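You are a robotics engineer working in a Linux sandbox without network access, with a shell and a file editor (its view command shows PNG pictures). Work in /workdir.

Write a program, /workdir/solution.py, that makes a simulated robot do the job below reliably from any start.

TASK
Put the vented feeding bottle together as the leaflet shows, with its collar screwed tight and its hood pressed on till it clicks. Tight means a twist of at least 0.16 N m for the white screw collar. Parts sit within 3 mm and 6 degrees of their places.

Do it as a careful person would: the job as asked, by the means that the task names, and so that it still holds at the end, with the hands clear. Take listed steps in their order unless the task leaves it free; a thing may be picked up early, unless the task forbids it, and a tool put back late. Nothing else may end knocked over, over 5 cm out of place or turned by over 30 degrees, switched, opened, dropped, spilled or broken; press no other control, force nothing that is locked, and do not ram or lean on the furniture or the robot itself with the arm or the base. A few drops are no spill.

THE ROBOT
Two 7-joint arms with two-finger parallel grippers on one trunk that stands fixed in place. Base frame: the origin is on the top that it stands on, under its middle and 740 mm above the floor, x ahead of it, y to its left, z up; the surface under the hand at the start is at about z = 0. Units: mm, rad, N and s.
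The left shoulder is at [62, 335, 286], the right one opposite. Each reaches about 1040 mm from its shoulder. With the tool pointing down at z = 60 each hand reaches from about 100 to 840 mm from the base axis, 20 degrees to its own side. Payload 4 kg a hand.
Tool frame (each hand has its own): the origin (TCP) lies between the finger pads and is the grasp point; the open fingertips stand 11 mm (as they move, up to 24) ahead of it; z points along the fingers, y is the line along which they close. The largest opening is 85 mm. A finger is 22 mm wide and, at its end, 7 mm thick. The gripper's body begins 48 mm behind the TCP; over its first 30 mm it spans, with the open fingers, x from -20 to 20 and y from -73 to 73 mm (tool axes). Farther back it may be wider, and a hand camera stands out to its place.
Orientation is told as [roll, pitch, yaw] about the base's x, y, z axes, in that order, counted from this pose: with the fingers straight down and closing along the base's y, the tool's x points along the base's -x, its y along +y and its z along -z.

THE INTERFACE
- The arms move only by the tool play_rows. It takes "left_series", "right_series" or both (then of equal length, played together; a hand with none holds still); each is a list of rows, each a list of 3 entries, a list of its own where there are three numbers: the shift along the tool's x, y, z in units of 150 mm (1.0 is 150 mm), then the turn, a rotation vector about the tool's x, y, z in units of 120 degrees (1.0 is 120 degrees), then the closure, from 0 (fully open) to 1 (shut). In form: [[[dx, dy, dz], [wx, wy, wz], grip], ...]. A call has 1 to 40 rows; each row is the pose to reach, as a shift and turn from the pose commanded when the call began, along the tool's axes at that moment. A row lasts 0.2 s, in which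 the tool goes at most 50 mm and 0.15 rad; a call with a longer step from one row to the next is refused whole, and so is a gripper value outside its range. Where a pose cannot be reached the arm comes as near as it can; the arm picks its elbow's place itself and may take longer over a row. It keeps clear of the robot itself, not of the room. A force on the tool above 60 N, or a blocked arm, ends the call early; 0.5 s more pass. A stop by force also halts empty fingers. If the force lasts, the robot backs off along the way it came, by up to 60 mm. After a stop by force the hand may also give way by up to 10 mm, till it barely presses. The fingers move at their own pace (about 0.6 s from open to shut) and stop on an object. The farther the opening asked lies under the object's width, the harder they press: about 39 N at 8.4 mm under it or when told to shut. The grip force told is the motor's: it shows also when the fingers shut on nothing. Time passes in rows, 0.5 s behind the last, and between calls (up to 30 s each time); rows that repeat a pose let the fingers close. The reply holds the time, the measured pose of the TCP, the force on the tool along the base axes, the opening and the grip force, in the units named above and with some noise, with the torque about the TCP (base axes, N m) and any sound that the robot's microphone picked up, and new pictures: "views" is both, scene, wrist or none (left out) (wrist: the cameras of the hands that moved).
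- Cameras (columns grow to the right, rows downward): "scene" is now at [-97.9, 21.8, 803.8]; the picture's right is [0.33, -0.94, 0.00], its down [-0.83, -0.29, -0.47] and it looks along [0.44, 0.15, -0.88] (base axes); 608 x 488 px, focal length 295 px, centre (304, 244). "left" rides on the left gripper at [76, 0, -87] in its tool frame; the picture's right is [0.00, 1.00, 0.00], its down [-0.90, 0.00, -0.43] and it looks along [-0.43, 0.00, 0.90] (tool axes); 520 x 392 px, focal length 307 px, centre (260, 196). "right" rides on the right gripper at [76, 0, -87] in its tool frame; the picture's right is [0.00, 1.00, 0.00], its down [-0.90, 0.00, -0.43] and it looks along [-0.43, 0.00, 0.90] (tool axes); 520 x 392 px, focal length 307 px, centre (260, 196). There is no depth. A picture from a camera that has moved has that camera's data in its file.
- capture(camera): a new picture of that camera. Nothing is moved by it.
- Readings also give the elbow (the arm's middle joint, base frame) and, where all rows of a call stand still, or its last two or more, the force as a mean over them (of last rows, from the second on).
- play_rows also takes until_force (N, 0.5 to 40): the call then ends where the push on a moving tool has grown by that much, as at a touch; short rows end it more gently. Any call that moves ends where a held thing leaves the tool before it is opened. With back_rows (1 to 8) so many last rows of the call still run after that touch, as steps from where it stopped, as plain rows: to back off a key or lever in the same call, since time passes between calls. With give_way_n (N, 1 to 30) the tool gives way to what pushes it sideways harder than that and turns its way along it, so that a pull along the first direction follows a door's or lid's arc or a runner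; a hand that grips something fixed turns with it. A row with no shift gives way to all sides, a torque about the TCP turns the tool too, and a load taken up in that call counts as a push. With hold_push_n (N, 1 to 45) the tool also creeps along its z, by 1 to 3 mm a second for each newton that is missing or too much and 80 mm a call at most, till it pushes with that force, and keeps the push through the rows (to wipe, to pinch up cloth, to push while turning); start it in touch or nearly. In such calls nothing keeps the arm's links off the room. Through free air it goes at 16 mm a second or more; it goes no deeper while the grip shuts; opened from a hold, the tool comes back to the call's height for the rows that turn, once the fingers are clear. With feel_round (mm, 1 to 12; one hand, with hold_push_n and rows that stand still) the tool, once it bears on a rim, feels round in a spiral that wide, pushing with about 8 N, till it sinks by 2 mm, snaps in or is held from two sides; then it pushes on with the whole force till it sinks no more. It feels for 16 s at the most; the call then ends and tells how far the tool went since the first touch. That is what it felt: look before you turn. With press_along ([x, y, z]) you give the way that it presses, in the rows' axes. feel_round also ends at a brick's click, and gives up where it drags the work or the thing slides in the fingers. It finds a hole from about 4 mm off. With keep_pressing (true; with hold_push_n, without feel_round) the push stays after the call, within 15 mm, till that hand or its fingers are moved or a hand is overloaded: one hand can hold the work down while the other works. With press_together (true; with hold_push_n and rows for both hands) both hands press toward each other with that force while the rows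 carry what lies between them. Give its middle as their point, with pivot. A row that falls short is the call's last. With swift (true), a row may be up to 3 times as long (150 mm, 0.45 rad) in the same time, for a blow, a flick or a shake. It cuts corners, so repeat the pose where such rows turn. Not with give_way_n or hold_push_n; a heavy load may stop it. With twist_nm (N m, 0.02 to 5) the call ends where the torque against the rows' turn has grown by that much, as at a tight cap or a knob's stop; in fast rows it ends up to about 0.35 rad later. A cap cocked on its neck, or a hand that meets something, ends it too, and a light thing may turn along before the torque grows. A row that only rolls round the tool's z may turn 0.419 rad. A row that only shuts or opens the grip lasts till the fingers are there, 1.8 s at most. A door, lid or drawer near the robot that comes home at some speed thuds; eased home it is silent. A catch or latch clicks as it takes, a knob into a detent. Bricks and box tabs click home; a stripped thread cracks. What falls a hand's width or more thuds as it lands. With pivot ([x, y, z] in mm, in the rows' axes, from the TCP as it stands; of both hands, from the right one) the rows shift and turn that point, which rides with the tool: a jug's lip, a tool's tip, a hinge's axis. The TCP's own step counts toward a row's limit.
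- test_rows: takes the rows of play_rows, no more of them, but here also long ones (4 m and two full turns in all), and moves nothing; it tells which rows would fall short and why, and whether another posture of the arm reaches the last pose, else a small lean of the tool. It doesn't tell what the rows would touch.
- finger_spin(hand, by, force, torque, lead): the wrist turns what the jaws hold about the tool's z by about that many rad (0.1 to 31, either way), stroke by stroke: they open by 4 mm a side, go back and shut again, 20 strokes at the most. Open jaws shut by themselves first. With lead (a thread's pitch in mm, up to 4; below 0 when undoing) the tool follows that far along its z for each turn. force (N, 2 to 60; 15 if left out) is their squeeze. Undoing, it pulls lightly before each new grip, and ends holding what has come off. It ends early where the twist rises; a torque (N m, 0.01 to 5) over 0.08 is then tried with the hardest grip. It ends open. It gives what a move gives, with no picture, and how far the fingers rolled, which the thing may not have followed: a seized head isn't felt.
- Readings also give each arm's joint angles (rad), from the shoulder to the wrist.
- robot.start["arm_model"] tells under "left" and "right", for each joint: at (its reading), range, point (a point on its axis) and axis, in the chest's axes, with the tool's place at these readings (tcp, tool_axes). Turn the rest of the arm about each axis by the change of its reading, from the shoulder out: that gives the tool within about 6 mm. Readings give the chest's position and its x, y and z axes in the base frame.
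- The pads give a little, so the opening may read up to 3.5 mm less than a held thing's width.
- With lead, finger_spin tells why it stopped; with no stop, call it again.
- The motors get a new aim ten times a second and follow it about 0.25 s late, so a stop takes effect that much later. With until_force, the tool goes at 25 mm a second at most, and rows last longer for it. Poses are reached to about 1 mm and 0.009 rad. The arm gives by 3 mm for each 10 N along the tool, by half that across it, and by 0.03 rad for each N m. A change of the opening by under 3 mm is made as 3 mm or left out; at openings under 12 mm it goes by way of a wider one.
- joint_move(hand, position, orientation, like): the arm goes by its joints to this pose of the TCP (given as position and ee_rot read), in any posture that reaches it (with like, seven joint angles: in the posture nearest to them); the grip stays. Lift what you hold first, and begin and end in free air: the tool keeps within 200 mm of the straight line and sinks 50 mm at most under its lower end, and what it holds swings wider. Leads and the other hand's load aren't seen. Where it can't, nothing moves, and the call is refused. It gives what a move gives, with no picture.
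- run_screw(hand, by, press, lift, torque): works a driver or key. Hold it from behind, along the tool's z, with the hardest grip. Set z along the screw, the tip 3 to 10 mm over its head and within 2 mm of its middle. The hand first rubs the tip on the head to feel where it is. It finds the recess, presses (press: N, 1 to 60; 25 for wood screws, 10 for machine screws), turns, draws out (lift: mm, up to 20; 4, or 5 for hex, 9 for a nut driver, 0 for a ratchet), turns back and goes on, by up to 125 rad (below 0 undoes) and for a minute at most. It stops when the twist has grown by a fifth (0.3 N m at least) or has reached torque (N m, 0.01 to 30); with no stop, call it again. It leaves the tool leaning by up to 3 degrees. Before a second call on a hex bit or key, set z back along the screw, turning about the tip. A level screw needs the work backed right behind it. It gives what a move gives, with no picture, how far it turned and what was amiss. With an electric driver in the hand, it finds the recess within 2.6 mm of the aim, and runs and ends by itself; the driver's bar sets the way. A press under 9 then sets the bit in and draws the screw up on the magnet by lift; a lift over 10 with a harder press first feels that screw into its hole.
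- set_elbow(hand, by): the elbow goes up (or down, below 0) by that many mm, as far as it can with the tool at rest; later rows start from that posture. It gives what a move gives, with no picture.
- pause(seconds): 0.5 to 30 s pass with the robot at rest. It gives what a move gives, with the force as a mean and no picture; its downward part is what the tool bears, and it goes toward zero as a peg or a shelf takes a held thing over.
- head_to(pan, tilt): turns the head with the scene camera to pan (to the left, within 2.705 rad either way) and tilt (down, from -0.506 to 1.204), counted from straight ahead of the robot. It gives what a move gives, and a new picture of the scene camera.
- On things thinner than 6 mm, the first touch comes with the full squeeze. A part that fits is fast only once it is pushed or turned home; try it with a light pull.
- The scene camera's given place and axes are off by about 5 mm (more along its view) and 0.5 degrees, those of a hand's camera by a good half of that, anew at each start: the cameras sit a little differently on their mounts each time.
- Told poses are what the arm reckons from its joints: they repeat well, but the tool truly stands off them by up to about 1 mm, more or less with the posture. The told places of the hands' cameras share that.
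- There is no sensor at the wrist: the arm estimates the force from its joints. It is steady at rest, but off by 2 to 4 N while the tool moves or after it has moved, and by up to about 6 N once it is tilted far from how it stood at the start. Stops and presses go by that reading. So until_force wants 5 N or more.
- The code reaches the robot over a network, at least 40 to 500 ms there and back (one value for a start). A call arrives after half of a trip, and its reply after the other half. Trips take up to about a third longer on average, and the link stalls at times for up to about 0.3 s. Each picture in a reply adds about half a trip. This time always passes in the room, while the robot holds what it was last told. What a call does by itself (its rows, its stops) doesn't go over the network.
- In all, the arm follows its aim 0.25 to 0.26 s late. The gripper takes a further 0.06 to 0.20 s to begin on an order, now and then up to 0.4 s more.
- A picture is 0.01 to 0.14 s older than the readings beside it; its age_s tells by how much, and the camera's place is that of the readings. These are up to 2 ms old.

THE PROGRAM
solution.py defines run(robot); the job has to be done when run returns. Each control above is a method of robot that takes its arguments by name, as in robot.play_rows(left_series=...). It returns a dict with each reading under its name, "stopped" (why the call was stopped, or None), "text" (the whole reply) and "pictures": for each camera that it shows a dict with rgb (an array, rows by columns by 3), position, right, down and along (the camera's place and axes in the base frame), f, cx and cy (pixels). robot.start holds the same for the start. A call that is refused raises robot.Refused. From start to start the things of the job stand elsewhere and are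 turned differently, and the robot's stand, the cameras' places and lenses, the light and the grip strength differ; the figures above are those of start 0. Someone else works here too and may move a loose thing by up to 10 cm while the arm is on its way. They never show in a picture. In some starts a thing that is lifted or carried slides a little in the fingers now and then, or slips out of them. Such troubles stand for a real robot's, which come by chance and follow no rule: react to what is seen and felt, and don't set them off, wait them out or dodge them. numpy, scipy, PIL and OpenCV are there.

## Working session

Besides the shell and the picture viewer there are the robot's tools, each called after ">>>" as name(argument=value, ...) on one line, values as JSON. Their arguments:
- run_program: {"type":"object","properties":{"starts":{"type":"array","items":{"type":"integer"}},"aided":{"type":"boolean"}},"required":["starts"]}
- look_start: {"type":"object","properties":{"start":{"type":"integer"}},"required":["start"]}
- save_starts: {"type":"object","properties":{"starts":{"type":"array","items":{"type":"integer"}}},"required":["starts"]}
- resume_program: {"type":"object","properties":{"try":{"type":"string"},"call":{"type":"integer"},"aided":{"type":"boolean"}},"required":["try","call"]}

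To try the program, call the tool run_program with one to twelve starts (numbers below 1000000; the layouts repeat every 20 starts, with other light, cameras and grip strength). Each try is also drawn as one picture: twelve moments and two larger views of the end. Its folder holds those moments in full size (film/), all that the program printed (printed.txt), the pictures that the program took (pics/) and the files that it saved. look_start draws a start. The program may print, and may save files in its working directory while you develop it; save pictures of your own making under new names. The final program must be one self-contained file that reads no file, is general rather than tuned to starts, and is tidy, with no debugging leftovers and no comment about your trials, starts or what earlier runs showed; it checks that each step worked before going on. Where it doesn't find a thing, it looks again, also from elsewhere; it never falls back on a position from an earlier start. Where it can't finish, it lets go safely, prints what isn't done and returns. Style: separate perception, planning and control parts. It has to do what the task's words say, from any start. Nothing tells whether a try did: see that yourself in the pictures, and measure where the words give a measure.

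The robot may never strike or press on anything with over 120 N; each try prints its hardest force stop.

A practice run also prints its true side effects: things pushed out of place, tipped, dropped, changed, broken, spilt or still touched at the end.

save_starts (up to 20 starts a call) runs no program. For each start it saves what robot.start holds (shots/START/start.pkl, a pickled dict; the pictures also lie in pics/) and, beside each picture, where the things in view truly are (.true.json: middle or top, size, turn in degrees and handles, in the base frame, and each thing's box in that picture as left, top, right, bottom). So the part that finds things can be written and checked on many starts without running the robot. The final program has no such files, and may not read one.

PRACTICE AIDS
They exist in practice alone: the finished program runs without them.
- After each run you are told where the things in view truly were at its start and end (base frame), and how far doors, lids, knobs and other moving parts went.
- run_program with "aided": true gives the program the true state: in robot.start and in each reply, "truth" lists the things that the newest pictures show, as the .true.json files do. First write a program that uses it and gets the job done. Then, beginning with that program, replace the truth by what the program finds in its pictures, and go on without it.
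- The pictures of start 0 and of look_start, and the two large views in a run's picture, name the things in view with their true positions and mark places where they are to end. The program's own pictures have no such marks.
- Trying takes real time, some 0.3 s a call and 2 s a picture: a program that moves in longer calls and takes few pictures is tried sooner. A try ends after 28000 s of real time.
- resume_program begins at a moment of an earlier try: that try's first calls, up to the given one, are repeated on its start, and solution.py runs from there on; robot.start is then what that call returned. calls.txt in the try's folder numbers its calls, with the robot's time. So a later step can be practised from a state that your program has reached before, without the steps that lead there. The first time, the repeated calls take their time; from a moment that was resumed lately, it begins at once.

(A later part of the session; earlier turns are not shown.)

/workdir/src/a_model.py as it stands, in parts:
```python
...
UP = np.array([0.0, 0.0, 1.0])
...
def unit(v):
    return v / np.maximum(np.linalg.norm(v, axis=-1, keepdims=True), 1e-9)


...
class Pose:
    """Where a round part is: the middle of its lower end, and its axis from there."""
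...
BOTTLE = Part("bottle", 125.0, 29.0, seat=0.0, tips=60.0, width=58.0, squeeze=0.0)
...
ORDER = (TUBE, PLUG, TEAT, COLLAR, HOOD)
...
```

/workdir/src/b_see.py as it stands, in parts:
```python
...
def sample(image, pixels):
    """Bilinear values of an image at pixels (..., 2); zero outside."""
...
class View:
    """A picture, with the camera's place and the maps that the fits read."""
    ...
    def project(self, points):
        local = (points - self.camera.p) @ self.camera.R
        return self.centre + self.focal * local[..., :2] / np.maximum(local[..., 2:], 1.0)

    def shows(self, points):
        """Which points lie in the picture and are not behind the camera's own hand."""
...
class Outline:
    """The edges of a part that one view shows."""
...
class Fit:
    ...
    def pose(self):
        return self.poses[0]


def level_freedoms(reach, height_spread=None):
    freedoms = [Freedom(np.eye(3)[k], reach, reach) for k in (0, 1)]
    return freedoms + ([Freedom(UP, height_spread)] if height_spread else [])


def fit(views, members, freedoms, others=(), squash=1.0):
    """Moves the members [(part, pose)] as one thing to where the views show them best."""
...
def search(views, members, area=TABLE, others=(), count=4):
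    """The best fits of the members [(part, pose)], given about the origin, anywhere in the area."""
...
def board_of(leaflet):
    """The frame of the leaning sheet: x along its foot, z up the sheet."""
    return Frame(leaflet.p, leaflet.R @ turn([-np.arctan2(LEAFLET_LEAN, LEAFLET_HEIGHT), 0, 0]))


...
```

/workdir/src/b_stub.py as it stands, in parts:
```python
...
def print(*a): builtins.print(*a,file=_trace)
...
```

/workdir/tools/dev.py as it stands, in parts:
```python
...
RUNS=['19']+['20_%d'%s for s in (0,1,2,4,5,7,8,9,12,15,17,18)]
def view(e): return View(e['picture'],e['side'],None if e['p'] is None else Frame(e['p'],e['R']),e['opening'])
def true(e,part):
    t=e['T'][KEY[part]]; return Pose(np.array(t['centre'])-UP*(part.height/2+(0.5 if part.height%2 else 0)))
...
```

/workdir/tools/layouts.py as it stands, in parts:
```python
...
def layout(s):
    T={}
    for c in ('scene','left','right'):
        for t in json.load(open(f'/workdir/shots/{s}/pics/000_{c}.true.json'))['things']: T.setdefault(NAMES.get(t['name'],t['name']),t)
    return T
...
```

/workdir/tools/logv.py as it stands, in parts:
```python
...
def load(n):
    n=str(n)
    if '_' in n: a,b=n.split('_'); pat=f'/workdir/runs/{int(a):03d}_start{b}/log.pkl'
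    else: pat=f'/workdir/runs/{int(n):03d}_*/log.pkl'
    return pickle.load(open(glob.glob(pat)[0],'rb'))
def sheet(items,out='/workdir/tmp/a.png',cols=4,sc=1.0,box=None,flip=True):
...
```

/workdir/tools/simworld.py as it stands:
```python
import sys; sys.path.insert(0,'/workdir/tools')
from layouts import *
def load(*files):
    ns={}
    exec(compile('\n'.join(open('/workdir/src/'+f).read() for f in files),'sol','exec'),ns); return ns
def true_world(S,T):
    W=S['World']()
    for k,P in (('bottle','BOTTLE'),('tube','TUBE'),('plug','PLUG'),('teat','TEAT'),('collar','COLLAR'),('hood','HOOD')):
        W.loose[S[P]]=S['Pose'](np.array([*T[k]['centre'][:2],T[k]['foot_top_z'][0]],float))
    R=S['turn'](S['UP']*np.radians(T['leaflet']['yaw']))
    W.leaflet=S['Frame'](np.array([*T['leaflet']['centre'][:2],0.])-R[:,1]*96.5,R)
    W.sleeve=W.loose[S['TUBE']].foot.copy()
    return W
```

```bash
cd /workdir; cat tools/dev.py; echo ------; cat tmp/s1.py; echo ------; cat tmp/c1.py; echo -----; cat tmp/c3.py; echo ----; cat tools/logv.py; ls runs
```

```text
import sys,time; sys.path.insert(0,'/workdir/tools')
import simworld, logv
from logv import load,sheet
from layouts import layout,start
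S=simworld.load('a_model.py','b_see.py','c_plan.py'); globals().update({k:v for k,v in S.items() if not k.startswith('__')})
np.set_printoptions(precision=2,suppress=True,linewidth=170)
KEY={BOTTLE:'bottle',TUBE:'tube',PLUG:'plug',TEAT:'teat',COLLAR:'collar',HOOD:'hood'}
BY={p.name:p for p in KEY}
RUNS=['19']+['20_%d'%s for s in (0,1,2,4,5,7,8,9,12,15,17,18)]
def view(e): return View(e['picture'],e['side'],None if e['p'] is None else Frame(e['p'],e['R']),e['opening'])
def true(e,part):
    t=e['T'][KEY[part]]; return Pose(np.array(t['centre'])-UP*(part.height/2+(0.5 if part.height%2 else 0)))
def overlay(v,pts,sc=4,pad=14,size=None,gain=None):
    px=v.project(pts); c=(px.min(0)+px.max(0))/2; h=(px.max(0)-px.min(0)).max()/2+pad
    if size: sc=size/(2*h)
    M=np.array([[-sc,0,sc*(c[0]+h)],[0,-sc,sc*(c[1]+h)]]); n=size or int(2*h*sc)
    im=cv2.warpAffine(v.rgb,M,(n,n),flags=cv2.INTER_CUBIC); im=np.clip(im*(gain or 200/np.percentile(im,98)),0,255).astype(np.uint8)
    for p in px@M[:,:2].T+M[:,2]: cv2.circle(im,tuple(np.round(p*8).astype(int)),7,(255,0,0),-1,cv2.LINE_AA,3)
    return im
------
import sys,pickle; sys.path.insert(0,'tools')
from dev import *
def job(r):
    L=load(r); E=[e for e in L if e['tag']=='survey']; V=[view(e) for e in E[:6]]; e=E[-1]; out=r.ljust(6); t0=time.time(); P={}
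    def rep(part,F):
        d=np.linalg.norm(F[0].pose.foot-true(e,part).foot) if F else -1
        rest=[f for f in F if np.linalg.norm(f.pose.foot-true(e,part).foot)>20]
        return ' |%s %3.0f %.2f/%.1f (%.2f)'%(KEY[part][:4],d,F[0].weight,F[0].sights,rest[0].weight if rest else 0)
    for part in (TUBE,PLUG,TEAT,HOOD,COLLAR):
        F=search(V,[(part,Pose(4*UP))]); P[part]=F[0].pose; out+=rep(part,F)
    t1=time.time()
    sc,lf=find_leaflet(V,np.mean([p.foot for p in P.values()],axis=0)); T=simworld.true_world(S,e['T'] if 0 else layout(int(r.split('_')[1]) if '_' in r else 3)).leaflet
    out+=' |leaf %s %.1f %.2f'%(np.round((lf.p-T.p)@T.R)[:2],np.degrees(lf.gap(T)[1]),sc); t2=time.time()
    for v in V: v.board=board_of(lf)
    F=search(V,[(BOTTLE,Pose(0*UP))],others=list(P.items()),count=8); out+=rep(BOTTLE,F)
    return out+' %.0f %.0f %.0f'%(t1-t0,t2-t1,time.time()-t2)
from multiprocessing import Pool
for o in Pool(2).imap(job,RUNS): print(o,flush=True)
------
import sys,pickle; sys.path.insert(0,'tools')
from dev import *
from scipy.optimize import least_squares
# per-view 3-dof fits of standing parts, then one mount per run and hand from the truth
def sightings(r):
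    out=[]
    for i,e in enumerate(load(r)):
        if e['tag'] in('pick','swivel') and KEY[BY[e['part']]] in e['now']:
            part=BY[e['part']]; p0=true(e,part)
            if p0.foot[2]>50: continue
            v=view(e); ray=unit(p0.at(part.height*.8)-v.camera.p); a=unit(np.cross(ray,v.camera.R[:,0])); b=np.cross(ray,a)
            f=fit([v],[(part,p0)],[Freedom(a,5,7),Freedom(b,5,7),Freedom(ray,4)])
            out.append(dict(i=i,side=e['side'],part=part.name,true=p0.foot,got=f.pose.foot,score=f.score,share=f.sights,p=v.told.p,R=v.told.R,h=part.height*(.95 if part is TUBE else .6)))
    return out
def job(r):
    O=sightings(r); M={}
    for side in SIDES:
        o=[x for x in O if x['side']==side]
        if not o: continue
        def res(m,raw=False):
            R=[]
            for x in o:
                c=(x['got']+UP*x['h']-x['p'])@x['R']; w=x['p']+x['R']@(m[:3]+turn(m[3:])@c); d=w-x['true']-UP*x['h']; ray=unit(x['R']@c); al=d@ray
                R.append(np.r_[d-al*ray,al] if raw else np.r_[(d-al*ray)/.5,al/2])
            return np.array(R) if raw else np.r_[np.concatenate(R),m[:3]/3,m[3:]/.005]
        m=least_squares(res,np.zeros(6),loss='soft_l1',x_scale=[1,1,1,.003,.003,.003]).x; M[side]=m
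        for x,d in zip(o,res(m,True)): x['res']=d
    return O,M
if __name__=='__main__':
    from multiprocessing import Pool
    R=dict(zip(RUNS,Pool(2).map(job,RUNS))); pickle.dump(R,open('tmp/mounts.pkl','wb'))
    for r,(O,M) in R.items(): print(r,{s:np.r_[m[:3],np.degrees(m[3:])] for s,m in M.items()})
    for part in ORDER:
        o=[x for O,M in R.values() for x in O if x['part']==part.name]; d=np.array([x['res'] for x in o])
        print(part.name,len(o),'lat rms',np.sqrt((d[:,:3]**2).sum(1).mean()),'max',np.linalg.norm(d[:,:3],axis=1).max(),'depth',d[:,3].mean(),d[:,3].std(),'score',np.percentile([x['score'] for x in o],[0,10,50,100]))
-----
import sys,pickle,json; sys.path.insert(0,'tools')
from dev import *
R=pickle.load(open('tmp/mounts.pkl','rb'))
def job(r):
    O,M=R[r]; L=load(r); out=[]; ims=[]; fitted=[]; cur=None
    for i,e in enumerate(L):
        if e['tag']=='held': cur=BY[e['part']]; fitted=list(ORDER[:ORDER.index(cur)])
        if e['tag'] not in('held','stack','over','seated') or e['side'] not in M: continue
        v=view(e); v.correct(M[e['side']]); held=true(e,cur); F=v.frame
        if e['tag']!='seated':
            if np.linalg.norm(held.at(cur.tips)-F.p)>40: continue
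            g=Pose(held.foot+F.R@[2,0,-2.])
            f=fit([v],[(cur,g)],[Freedom(F.R[:,0],4,8),Freedom(F.R[:,2],4,8),Freedom(F.R[:,1],1),Freedom(F.R[:,1],.07,.1,True)],squash=min(1,v.opening/37) if cur is TEAT else 1)
            d=f.pose.at(cur.height/2)-held.at(cur.height/2); hx=unit(F.R[:,0]*[1,1,0])
            out.append(('held '+cur.name,r,i,np.r_[d@hx,d@F.R[:,1],d[2],np.degrees(f.pose.axis@hx),f.score,f.sights]))
            if e['tag']=='stack' and r=='20_2': ims.append((cur.name,overlay(v,Outline(v,cur,f.pose,spacing=2.5,squash=min(1,v.opening/37) if cur is TEAT else 1).points,size=370)))
        if e['tag'] in('stack','seated') and r not in('20_4','20_5','20_15'):
            b=true(e,BOTTLE); mem=[p for p in fitted+([cur] if e['tag']=='seated' else [])]
            members=[(p,Pose(np.r_[b.foot[:2]+[2,-3],true(e,p).foot[2] if p is not PLUG or TEAT not in mem else 127])) for p in mem[::-1][:2]] or [(BOTTLE,Pose(b.foot+[2,-3,0]))]
            f=fit([v],members,level_freedoms(8,2 if e['tag']=='seated' else None),others=[(cur,held)] if e['tag']=='stack' else [])
            t=true(e,members[0][0]); d=f.pose.foot-t.foot; hx=unit(F.R[:,0]*[1,1,0])
            out.append((e['tag']+' '+members[0][0].name,r,i,np.r_[d@hx,d@F.R[:,1],d[2],0,f.score,f.sights]))
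            if r=='20_2' or not mem and len(ims)<1 and r in('19','20_0','20_1','20_7','20_9'): ims.append((e['tag'],overlay(v,np.concatenate([Outline(v,m[0],p,[(a[0],q) for a,q in zip(members,f.poses) if a is not m],spacing=2.5).points for m,p in zip(members,f.poses)]),size=370)))
    return out,ims
from multiprocessing import Pool
res=Pool(2).map(job,RUNS,1); O=sum([x[0] for x in res],[]); sheet(sum([x[1] for x in res],[]),cols=5)
for k in sorted({o[0] for o in O}):
    d=np.array([o[3] for o in O if o[0]==k]); w=[o for o in O if o[0]==k][np.argmax(np.abs(d[:,:2]).max(1))]
    print(k.ljust(20),len(d),'mean',d.mean(0),'sd',d.std(0)[:4],'minscore %.2f'%d[:,4].min(),'worst',w[1],w[2],w[3][:4])
----
import sys,pickle,glob,numpy as np,cv2
def load(n):
    n=str(n)
    if '_' in n: a,b=n.split('_'); pat=f'/workdir/runs/{int(a):03d}_start{b}/log.pkl'
    else: pat=f'/workdir/runs/{int(n):03d}_*/log.pkl'
    return pickle.load(open(glob.glob(pat)[0],'rb'))
def sheet(items,out='/workdir/tmp/a.png',cols=4,sc=1.0,box=None,flip=True):
    ims=[]
    for label,im in items:
        im=np.ascontiguousarray(im[::-1,::-1,::-1]) if im.shape[1]==520 and flip else np.ascontiguousarray(im[:,:,::-1])
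        if box: im=im[box[1]:box[3],box[0]:box[2]]
        im=cv2.resize(im,None,fx=sc,fy=sc,interpolation=cv2.INTER_CUBIC if sc>1 else cv2.INTER_AREA); cv2.putText(im,label,(4,16),0,0.5,(0,255,255),1); ims.append(im)
    h=max(i.shape[0] for i in ims); w=max(i.shape[1] for i in ims); M=np.zeros((h*((len(ims)+cols-1)//cols),w*cols,3),np.uint8)
    for k,i in enumerate(ims): M[k//cols*h:k//cols*h+i.shape[0],k%cols*w:k%cols*w+i.shape[1]]=i
    cv2.imwrite(out,M)
if __name__=='__main__':
    L=load(sys.argv[1]); a,b=int(sys.argv[2]),int(sys.argv[3])
    box=tuple(map(int,sys.argv[6].split(','))) if len(sys.argv)>6 else None
    sheet([(f"{i} {e['tag']} {e['part'] or ''}",e['picture']['rgb']) for i,e in enumerate(L) if a<=i<b],'/workdir/tmp/a.png',int(sys.argv[4]),float(sys.argv[5]),box)
002_start1
003_start0
004_start0
005_start7
006_start0
007_start0
008_start0
009_start0
010_start0
011_start0
012_start0
013_start16
014_start0
015_start0
016_start0
017_start0
018_start3
019_start3
020_start0
020_start1
020_start12
020_start15
020_start17
020_start18
020_start2
020_start4
020_start5
020_start7
020_start8
020_start9
```

View /workdir/start0/pics/000_scene.png

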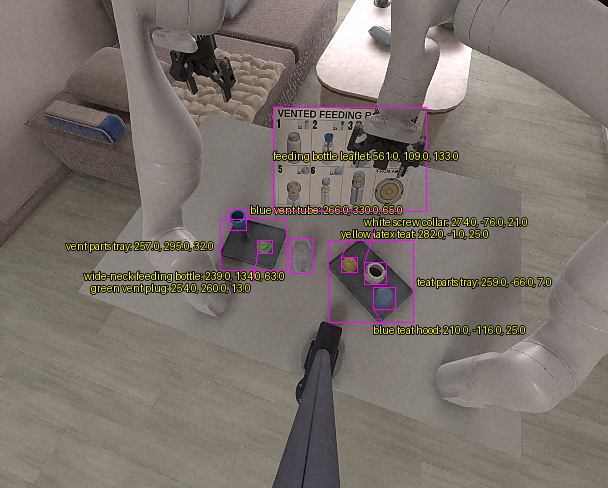

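```bash
cd /workdir; export OMP_NUM_THREADS=1 OPENBLAS_NUM_THREADS=1; cat > tmp/b1.py <<'E'
import sys; sys.path.insert(0,'tools')
from dev import *
ims=[]
for r in RUNS:
    E=[e for e in load(r) if e['tag']=='survey']; b=true(E[-1],BOTTLE); n=0
    for e in E[:6]:
        v=view(e); o=Outline(v,BOTTLE,b,spacing=8)
        if o.share>.7 and n<3 and r in sys.argv[1:]:
            px=v.project(o.points); c=(px.min(0)+px.max(0))/2; h=70; sc=2.4; M=np.array([[-sc,0,sc*(c[0]+h)],[0,-sc,sc*(c[1]+h)]]); N=int(2*h*sc)
            im=cv2.warpAffine(v.rgb,M,(N,N),flags=cv2.INTER_CUBIC); im=np.clip(im*200/np.percentile(im,98),0,255).astype(np.uint8)
            ims.append((r,im)); n+=1
sheet(ims,cols=6)
E
python3 tmp/b1.py 20_2 20_4 20_7 20_0 20_9 20_18
```

```text
(no output)
```

View /workdir/tmp/a.png

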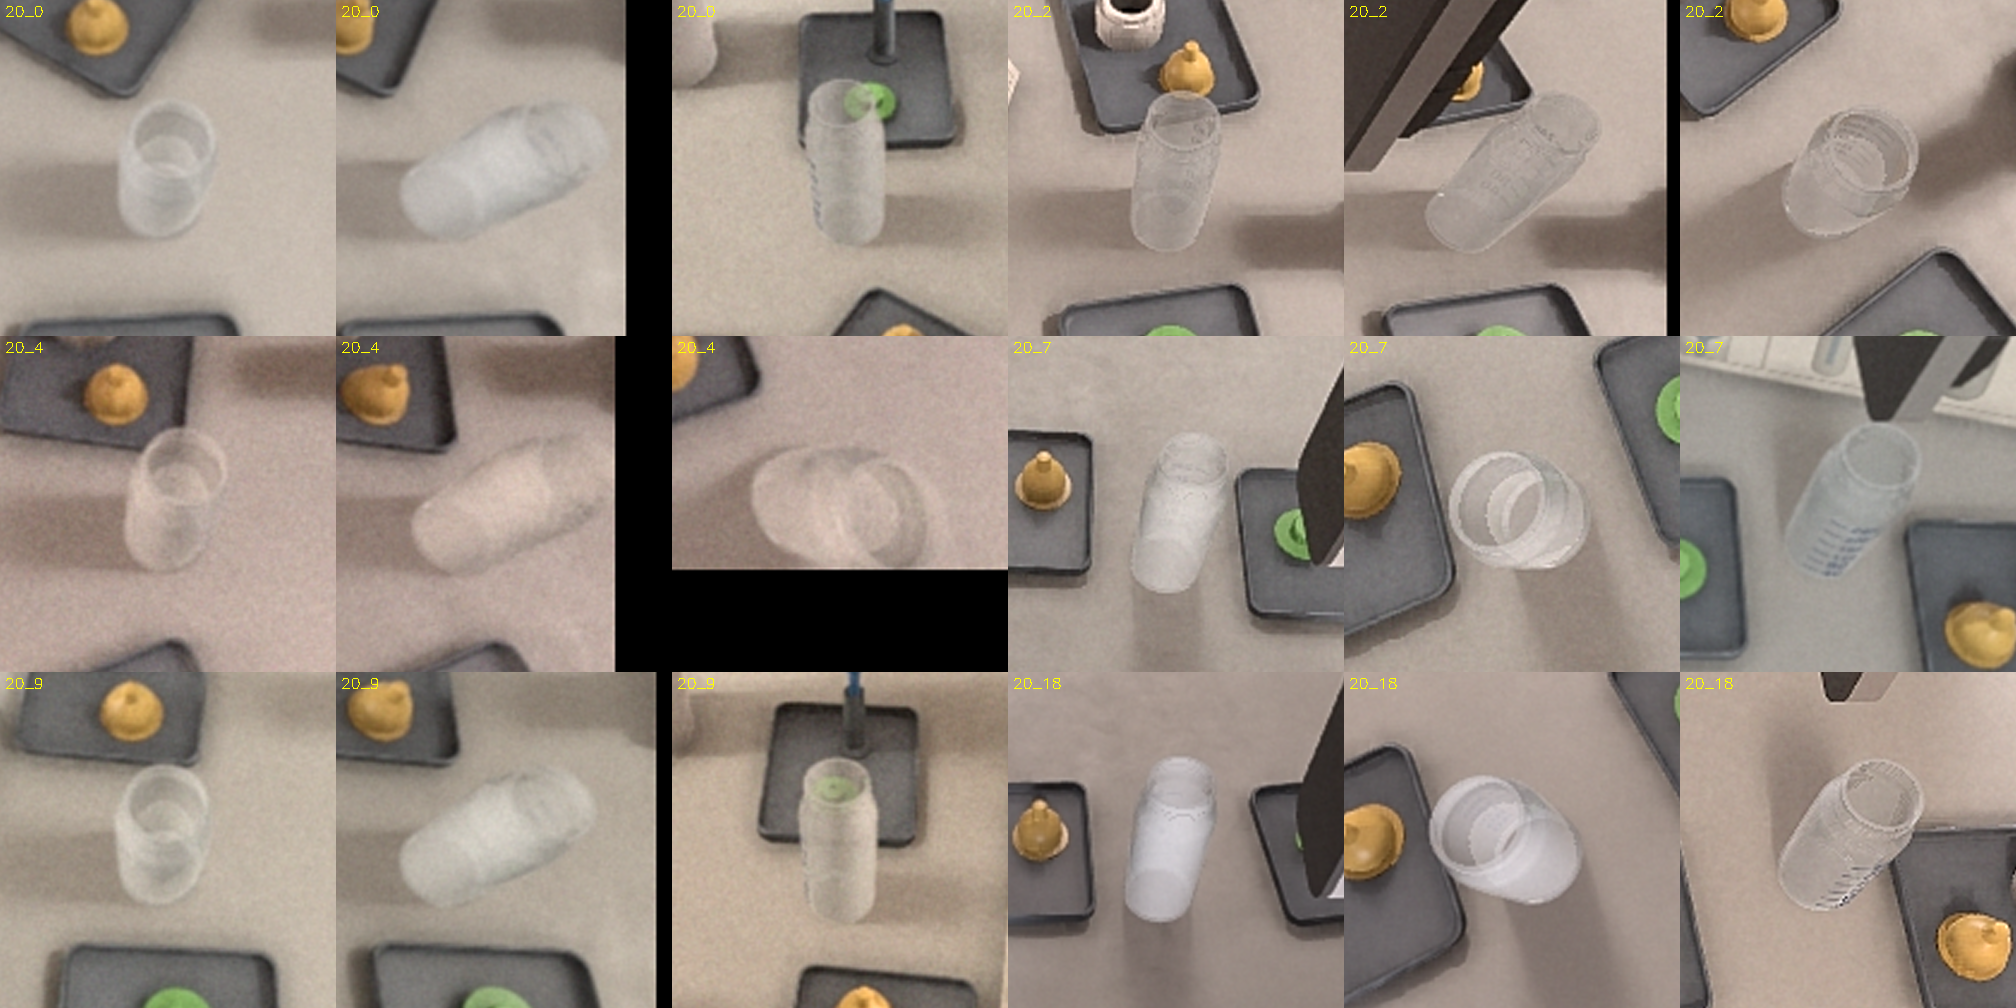

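```bash
cd /workdir; export OMP_NUM_THREADS=1 OPENBLAS_NUM_THREADS=1; cat > tmp/b2.py <<'E'
import sys; sys.path.insert(0,'tools')
from dev import *
import simworld
def mk(sig,knee,pol):
    def faint(self,blur):
        if ('f',0) not in self.maps:
            smooth = cv2.GaussianBlur(self.rgb, (0, 0), sig)
            mixed = smooth @ np.float32([[0.33, 1.0, 0.5], [0.34, -1.0, 0.5], [0.33, 0.0, -1.0]])
            level = cv2.GaussianBlur(mixed[..., 0], (0, 0), 5.0) + 25
            gx, gy = (cv2.Scharr(mixed, -1, *order) / (32 * level[..., None]) for order in ((1, 0), (0, 1)))
            xx, xy, yy = (gx * gx).sum(2), (gx * gy).sum(2), (gy * gy).sum(2)
            strength = np.sqrt(xx + yy) + 1e-6
            e=np.dstack([xx - yy, 2 * xy]) / (strength * (strength + knee))[..., None]
            g=np.dstack([gx[...,0]-.5*gx[...,2],gy[...,0]-.5*gy[...,2]]); g/= (strength+knee)[...,None]
            self.maps['f',0]=np.dstack([e,g])
        if ('f',blur) not in self.maps:
            self.maps['f',blur]=np.float32(np.hypot(1,blur/(2*sig)))*cv2.GaussianBlur(self.maps['f',0],(0,0),blur)
        return self.maps['f',blur]
    def response(self, part, points, tangents, empty, blur):
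        pixels = self.project(points)
        run = unit(self.project(points + 0.5 * tangents) - pixels)
        edge = sample(faint(self,blur), pixels)
        agreement = edge[..., 0] * (run[..., 1] ** 2 - run[..., 0] ** 2) - 2 * edge[..., 1] * run[..., 0] * run[..., 1]
        out=run[..., ::-1] * [-1, 1]
        return (agreement - pol*empty*(edge[...,2:]*out).sum(-1))/(1+pol)
    return response
VAR=[(0.7,.04,0),(1.2,.01,0),(1.2,.01,1),(1.0,.004,0),(1.0,.004,.5),(1.6,.005,.5)]
def job(r):
    L=load(r); E=[e for e in L if e['tag']=='survey']; e=E[-1]; out=r.ljust(6)
    W=simworld.true_world(S,layout(int(r.split('_')[1]) if '_' in r else 3)); b=true(e,BOTTLE)
    for var in VAR:
        View.response=mk(*var); V=[view(e) for e in E[:6]]
        for v in V: v.board=board_of(W.leaflet)
        F=search(V,[(BOTTLE,Pose(0*UP))],others=[(p,true(e,p)) for p in ORDER],count=6)
        g=fit(V,[(BOTTLE,b)],level_freedoms(6))
        rest=[f for f in F if np.linalg.norm(f.pose.foot-b.foot)>25]
        out+=' | %3.0f %.2f (%.2f)'%(np.linalg.norm(F[0].pose.foot-b.foot),g.weight,rest[0].weight)
    return out
from multiprocessing import Pool
for o in Pool(2).imap(job,RUNS): print(o,flush=True)
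E
time python3 tmp/b2.py
```

```text
19     |   1 0.49 (0.23) |   2 0.61 (0.35) |   2 0.56 (0.37) |   2 0.66 (0.39) |   2 0.62 (0.40) |   2 0.61 (0.41)
20_0   |   4 0.23 (0.18) |   2 0.38 (0.28) | 492 0.26 (0.30) |   2 0.47 (0.32) |   3 0.37 (0.35) | 491 0.34 (0.36)
20_1   |   1 0.28 (0.24) |   1 0.43 (0.34) |   1 0.36 (0.35) |   1 0.49 (0.36) |   1 0.43 (0.37) |   1 0.43 (0.39)
20_2   |   2 0.23 (0.22) |   2 0.35 (0.27) | 202 0.22 (0.23) |   2 0.43 (0.29) |   2 0.32 (0.24) |   3 0.30 (0.25)
20_4   | 258 0.18 (0.18) |   4 0.30 (0.29) | 258 0.20 (0.29) |   5 0.37 (0.33) | 258 0.27 (0.33) | 486 0.26 (0.34)
20_5   |   4 0.33 (0.23) |   4 0.50 (0.33) |   4 0.47 (0.36) |   4 0.56 (0.36) |   4 0.54 (0.39) |   4 0.54 (0.41)
20_7   | 182 0.23 (0.25) |   1 0.38 (0.33) | 460 0.29 (0.31) |   1 0.46 (0.36) |   1 0.38 (0.36) |   2 0.38 (0.37)
20_8   |   6 0.32 (0.24) |   6 0.48 (0.33) |   6 0.43 (0.35) |   6 0.55 (0.38) |   6 0.51 (0.39) |   6 0.50 (0.40)
20_9   |   1 0.25 (0.21) |   2 0.40 (0.31) |   2 0.32 (0.32) |   2 0.47 (0.35) |   2 0.40 (0.36) |   2 0.40 (0.37)
20_12  |   4 0.32 (0.27) |   3 0.47 (0.35) |   3 0.45 (0.39) |   3 0.52 (0.40) |   3 0.51 (0.43) |   2 0.53 (0.44)
20_15  |   4 0.39 (0.27) |   5 0.52 (0.36) |   4 0.43 (0.33) |   5 0.61 (0.39) |   4 0.53 (0.39) |   5 0.51 (0.38)
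20_17  |   1 0.32 (0.26) |   1 0.45 (0.35) |   1 0.39 (0.33) |   1 0.50 (0.37) |   1 0.45 (0.38) |   2 0.46 (0.38)
20_18  |   1 0.28 (0.27) |   2 0.44 (0.36) |   1 0.35 (0.32) |   2 0.53 (0.39) |   2 0.45 (0.36) |   2 0.43 (0.36)
real	2m7.700s
user	3m51.866s
sys	0m0.759s
```

```bash
cd /workdir; grep -h gripped runs/020*/trace.txt | sort | awk '{k=$1" "$2; f=$NF; if(!(k in mn)||f<mn[k])mn[k]=f; if(f>mx[k])mx[k]=f} END{for(k in mn)print k,mn[k],mx[k]}'; grep -h -B1 -A3 "left the tool" runs/020*/trace.txt | cut -c1-260; ls runs/020_start15; cat > tmp/q.py <<'E'
import sys; sys.path.insert(0,'tools')
from dev import *
L=load('20_15')
for i,e in enumerate(L):
    if 'collar' in e['now'] and i<48: print(i,e['tag'],e['part'],e['p'],e['now']['collar']['centre'])
for r in ('20_4','20_5','20_15'):
    L=load(r)
    for i,e in enumerate(L):
        if e['tag']=='held': print(r,e['part'],'lifted',e['p'][2]-L[i-1]['p'][2], e['opening'])
E
python3 tmp/q.py
```

```text
vent plug 27.3 50.1
hood gripped 25.0 50.3
screw collar 29.8 51.5
vent tube 23.3 49.7
teat gripped 0.1 24.3
teat gripped 28.8 9.2
lift stopped in row 11 (right hand): the held thing left the tool; the commanded pose is now the measured one
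   held teat off [  -0.4   -0.9 -162.6] tilt 0 yaw -2.0
carry None
   None teat off [135.8  31.2  -0.2] tilt 0 yaw -2.0
--
teat gripped 28.4 13.2
lift stopped in row 4 (right hand): the held thing left the tool; the commanded pose is now the measured one
   held teat off [ -0.2   0.1 -47.7] tilt 0 yaw -99.0
carry None
   None teat off [  86.  -127.4 -115.2] tilt 0 yaw -99.0
--
vent tube gripped 45.5 25.3
lift stopped in row 7 (right hand): the held thing left the tool; the commanded pose is now the measured one
   held vent tube off [  -1.4   -0.4 -104.8] tilt 0 yaw -93.0
carry None
   None vent tube off [ 33.4 246.3 -38.7] tilt 0 yaw -93.0
calls.txt
film
film.png
log.pkl
pics
printed.txt
solution.py
trace.txt
0 survey None [270.4 199.7 409.9] [697.0, -45.0, 21.0]
1 survey None [540.3 200.1 409.8] [697.0, -45.0, 21.0]
2 survey None [329.7 -39.9 410.3] [697.0, -45.0, 21.0]
3 survey None [ 269.6 -199.7  409.7] [697.0, -45.0, 21.0]
4 survey None [ 540.3 -200.5  409.7] [697.0, -45.0, 21.0]
5 survey None [330.1  40.2 410. ] [697.0, -45.0, 21.0]
6 survey None None [697.0, -45.0, 21.0]
7 swivel vent tube [ 355.5 -114.   277.3] [697.0, -45.0, 21.0]
8 swivel vent tube [ 356.  -114.6  277.2] [697.0, -45.0, 21.0]
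9 pick vent tube [ 355.5 -114.5  277. ] [697.0, -45.0, 21.0]
10 pick vent tube [ 354.6 -114.3  196.6] [697.0, -45.0, 21.0]
11 pick vent tube [ 354.6 -113.9  136.4] [697.0, -45.0, 21.0]
12 held vent tube [ 354.5 -113.9  279.6] [697.0, -45.0, 21.0]
13 stack bottle [ 504.2 -119.4  279.5] [697.0, -45.0, 21.0]
14 over vent tube [540.4 -80.  279.8] [697.0, -45.0, 21.0]
15 down vent tube [540.8 -79.  146. ] [697.0, -45.0, 21.0]
16 seated vent tube [540.7 -79.  210.8] [697.0, -45.0, 21.0]
17 pick vent plug [ 425.6 -104.5  177.8] [697.0, -45.0, 21.0]
18 pick vent plug [ 426.1 -104.2   97.4] [697.0, -45.0, 21.0]
19 pick vent plug [ 425.9 -103.9   38. ] [697.0, -45.0, 21.0]
20 held vent plug [ 426.2 -104.2  189. ] [697.0, -45.0, 21.0]
21 stack bottle [496.2 -47.7 189.2] [697.0, -45.0, 21.0]
22 over vent plug [540.4 -78.8 189.6] [697.0, -45.0, 21.0]
23 down vent plug [540.3 -79.6 163.8] [697.0, -45.0, 21.0]
24 seated vent plug [540.2 -79.5 228.4] [697.0, -45.0, 21.0]
25 pick teat [630.1 -80.1 172.3] [697.0, -45.0, 21.0]
26 pick teat [630.3 -80.1  92.3] [697.0, -45.0, 21.0]
27 pick teat [631.  -81.   32.1] [697.0, -45.0, 21.0]
28 held teat [631.2 -79.9 195.5] [697.0, -45.0, 21.0]
29 stack bottle [ 495.1 -111.3  195.7] [697.0, -45.0, 21.0]
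30 over teat [ 404.3 -109.9  195.9] [697.0, -45.0, 21.0]
31 down teat [ 403.9 -110.2  321.9] [697.0, -45.0, 21.0]
32 seated teat [ 403.7 -110.1  383.7] [697.0, -45.0, 21.0]
33 pick screw collar [663.8 -45.7 172.9] [697.0, -45.0, 21.0]
34 pick screw collar [681.8 -45.1  94.6] [697.0, -92.0, 21.0]
35 pick screw collar [665.4 -85.4 173.2] [697.0, -92.0, 21.0]
36 pick screw collar [682.5 -89.5  94.6] [697.0, -92.0, 21.0]
37 pick screw collar [694.6 -90.7  36. ] [697.0, -92.0, 21.0]
38 held screw collar [694.4 -91.2 230.7] [697.0, -92.0, 216.0]
39 stack bottle [483.7 -68.3 229.8] [486.0, -69.0, 215.0]
40 over screw collar [538.  -80.1 230.4] [541.0, -81.0, 215.0]
41 down screw collar [537.4 -79.3 151.7] [540.0, -80.0, 137.0]
42 seated screw collar [537.1 -78.7 216.7] [540.0, -80.0, 137.0]
43 holder None [ 550.3 -159.6  179.3] [540.0, -80.0, 137.0]
44 holder None [ 548.5 -139.1   77.6] [540.0, -80.0, 137.0]
45 swivel screw collar [539.5 -80.3 232. ] [540.0, -80.0, 137.0]
46 swivel screw collar [539.7 -80.5 230.5] [540.0, -80.0, 137.0]
47 screw screw collar [539.3 -80.4 231.5] [540.0, -80.0, 137.0]
20_4 vent tube lifted 142.99999999999997 44.8
20_4 vent plug lifted 152.0 24.0
20_4 teat lifted 47.60000000000001 27.3
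20_4 screw collar lifted 194.70000000000002 57.2
20_4 hood lifted 194.9 54.0
20_5 vent tube lifted 105.30000000000001 38.3
20_5 vent plug lifted 150.7 23.6
20_5 teat lifted 163.5 29.2
20_5 screw collar lifted 194.9 57.6
20_5 hood lifted 194.89999999999998 54.4
20_15 vent tube lifted 143.20000000000002 46.4
20_15 vent plug lifted 151.0 23.6
20_15 teat lifted 163.4 26.8
20_15 screw collar lifted 194.7 56.0
20_15 hood lifted 194.3 53.2
```

```bash
cd /workdir; cat > tmp/q.py <<'E'
import sys; sys.path.insert(0,'tools')
from dev import *
# rectified leaflet from the best logged view
best=[]
for r in RUNS:
    W=simworld.true_world(S,layout(int(r.split('_')[1]) if '_' in r else 3)); B=board_of(W.leaflet)
    for i,e in enumerate(load(r)):
        if e['p'] is None: continue
        v=view(e); c=np.array([[x,0,z] for x in(-200,0,200) for z in (10,150,290)])@B.R.T+B.p
        if v.shows(c).mean()>.85 and (v.camera.p-B.p)@B.R[:,1]<0:
            px=v.project(c); best.append((cv2.contourArea(cv2.convexHull(px.astype(np.float32))),r,i,v,B))
best.sort(key=lambda b:-b[0]); ims=[]
for a,r,i,v,B in best[:2]:
    g=np.stack(np.meshgrid(np.arange(-215,215,.45),[0],np.arange(300,-3,-.45),indexing='ij'),-1)[:,0].transpose(1,0,2)@B.R.T+B.p
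    px=v.project(g).astype(np.float32); im=cv2.remap(v.rgb,px,None,cv2.INTER_CUBIC); ims.append((r,np.clip(im*230/np.percentile(im,95),0,255).astype(np.uint8)))
sheet(ims,cols=2)
E
python3 tmp/q.py
```

```text
(no output)
```

View /workdir/tmp/a.png

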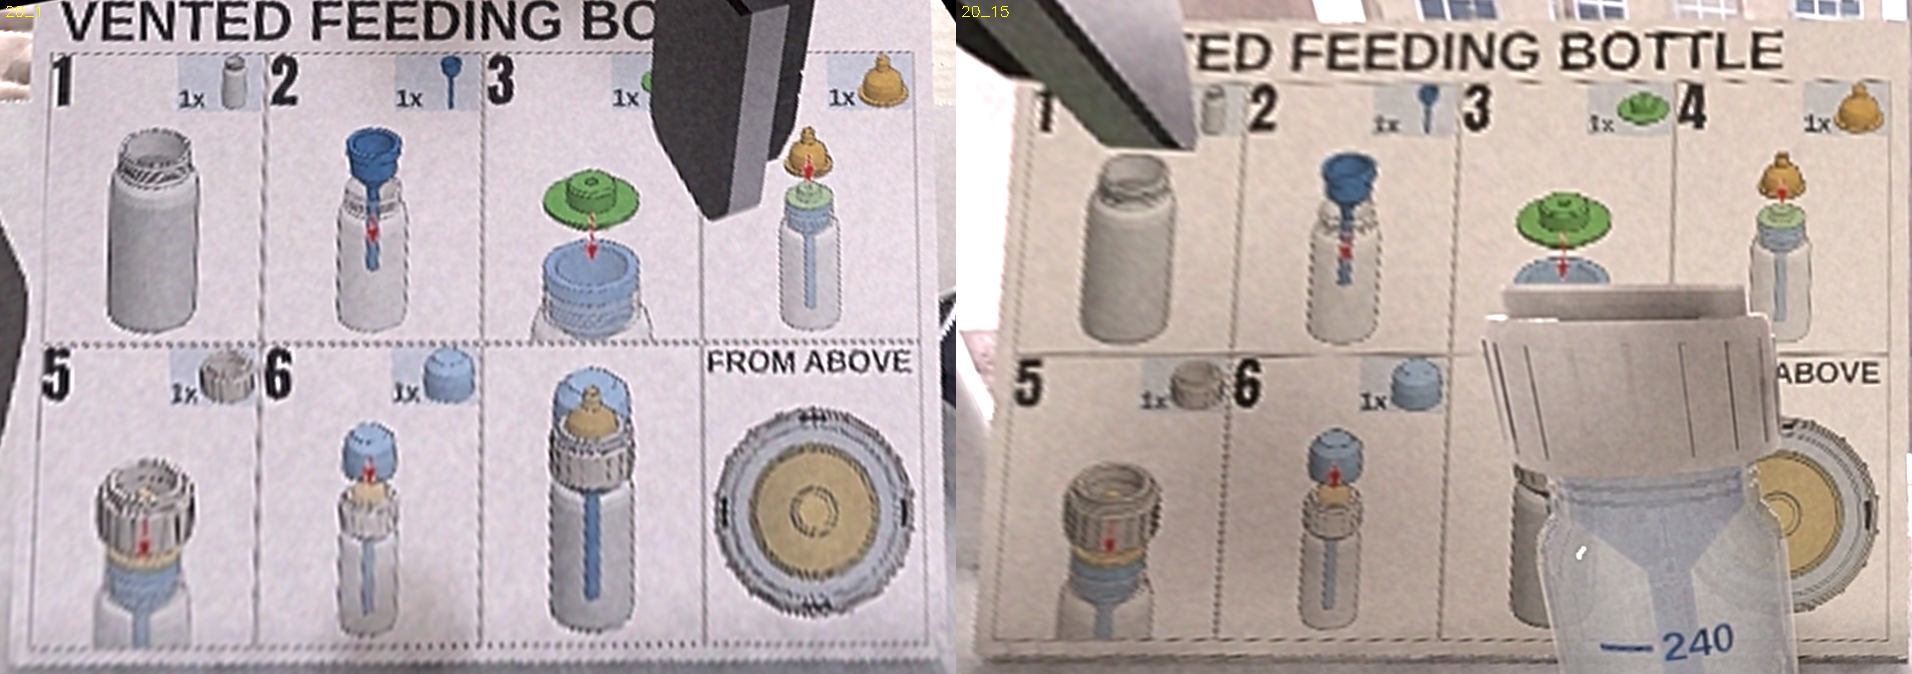

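```bash
cd /workdir; grep "teat gripped" runs/020*/trace.txt runs/019*/trace.txt; grep "tube gripped" runs/020*/trace.txt; grep -h "flange\|teat touch\|seated teat" runs/020*/trace.txt | cut -c1-90; sed -n 1,12p runs/020_start4/calls.txt | cut -c1-200; cat runs/020_start4/printed.txt | head -20
```

```text
runs/020_start0/trace.txt:teat gripped 28.8 6.7
runs/020_start1/trace.txt:teat gripped 29.2 6.3
runs/020_start12/trace.txt:teat gripped 28.8 8.4
runs/020_start15/trace.txt:teat gripped 28.8 9.2
runs/020_start17/trace.txt:teat gripped 29.5 9.1
runs/020_start18/trace.txt:teat gripped 28.8 9.5
runs/020_start2/trace.txt:teat gripped 28.8 8.9
runs/020_start4/trace.txt:teat gripped 28.4 13.2
runs/020_start5/trace.txt:teat gripped 29.2 9.6
runs/020_start7/trace.txt:teat gripped 29.6 8.1
runs/020_start8/trace.txt:teat gripped 33.6 0.1
runs/020_start9/trace.txt:teat gripped 32.0 24.3
runs/020_start0/trace.txt:vent tube gripped 46.1 23.3
runs/020_start1/trace.txt:vent tube gripped 46.5 25.2
runs/020_start12/trace.txt:vent tube gripped 45.2 25.6
runs/020_start15/trace.txt:vent tube gripped 46.4 49.7
runs/020_start17/trace.txt:vent tube gripped 46.0 32.9
runs/020_start18/trace.txt:vent tube gripped 46.3 45.6
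runs/020_start2/trace.txt:vent tube gripped 44.8 25.4
runs/020_start4/trace.txt:vent tube gripped 44.8 40.1
runs/020_start5/trace.txt:vent tube gripped 45.5 25.3
runs/020_start7/trace.txt:vent tube gripped 46.0 24.1
runs/020_start8/trace.txt:vent tube gripped 44.9 30.3
runs/020_start9/trace.txt:vent tube gripped 45.5 47.7
teat touch [0.9 0.4 1.2] [ 0.4 -1.5 -0.2] stopped in row 14 (right hand): the force on the
flange [-0.1  0.5 -3.6]
   seated teat off [0.  0.  1.5] tilt 0 yaw -123.0
teat touch [-0.  -0.4  7.5] [ 1.3  0.3 -1.4] stopped in row 12 (right hand): the force on 
flange [ 0.4  0.  -4.5]
   seated teat off [ 0.   0.  -0.5] tilt 0 yaw 135.0
teat touch [-0.2 -0.1  7.4] [0.1 0.8 0.1] stopped in row 10 (left hand): the force on the 
flange [ 0.2  0.2 -5.3]
   seated teat off [0.  0.  2.5] tilt 1 yaw -86.0
teat touch [-0.1 -0.2 -5.3] [-0.9  0.5 -0.6] 
flange [-0.1 -0.2 -8.5]
   seated teat off [  91.    -1.  -131.5] tilt 0 yaw -2.0
teat touch [0.1 0.1 9.9] [ 0.2 -0.1  0.2] stopped in row 11 (right hand): the force on the
flange [-0.8  0.2 -1.8]
   seated teat off [0.  0.  0.5] tilt 0 yaw -1.0
teat touch [-0.1 -0.1  8.6] [ 0.7 -1.9  1.6] stopped in row 11 (right hand): the force on 
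flange [ 0.9 -0.  -3.4]
   seated teat off [-1.   0.  -0.5] tilt 0 yaw -2.0
teat touch [-0.2 -0.4 10.7] [ 0.1  0.2 -3. ] stopped in row 11 (left hand): the force on t
flange [-0.1  0.3 -1.9]
   seated teat off [0.  0.  0.5] tilt 0 yaw -81.0
teat touch [   1.7   -5.9 -131.1] [-0.1  0.7 -0.5] 
flange [   1.8   -6.  -130.2]
   seated teat off [  36.  -105.  -131.5] tilt 0 yaw -99.0
teat touch [0.3 0.3 0.5] [-0.5 -0.6  0.7] stopped in row 15 (right hand): the force on the
flange [-0.4 -1.1 -7.8]
   seated teat off [ 1.   0.  -8.5] tilt 0 yaw -64.0
teat touch [ 0.2  0.5 10.1] [-1.5  1.4  1.9] stopped in row 11 (right hand): the force on 
flange [-0.2  0.1 -0.1]
   seated teat off [1.  0.  1.5] tilt 0 yaw -4.0
teat touch [0.2 0.3 8.5] [ 0.6 -0.2  0.9] stopped in row 11 (left hand): the force on the 
flange [-0.4  0.4 -0.4]
   seated teat off [0.  1.  1.5] tilt 0 yaw -106.0
teat touch [ 0.  -0.1  7.8] [0.4 1.4 2.2] stopped in row 12 (right hand): the force on the
flange [-0.5  0.3 -4.1]
   seated teat off [ 0.   0.  -0.5] tilt 0 yaw -96.0
1 1.4 s play_rows
2 2.4 s play_rows
3 5.3 s joint_move
4 8.0 s joint_move
5 11.2 s joint_move
6 13.7 s joint_move
7 16.0 s joint_move
8 16.1 s capture
9 18.8 s joint_move
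10 18.9 s capture
11 21.5 s joint_move
12 21.6 s capturegrep: runs/019*/trace.txt: No such file or directory
```

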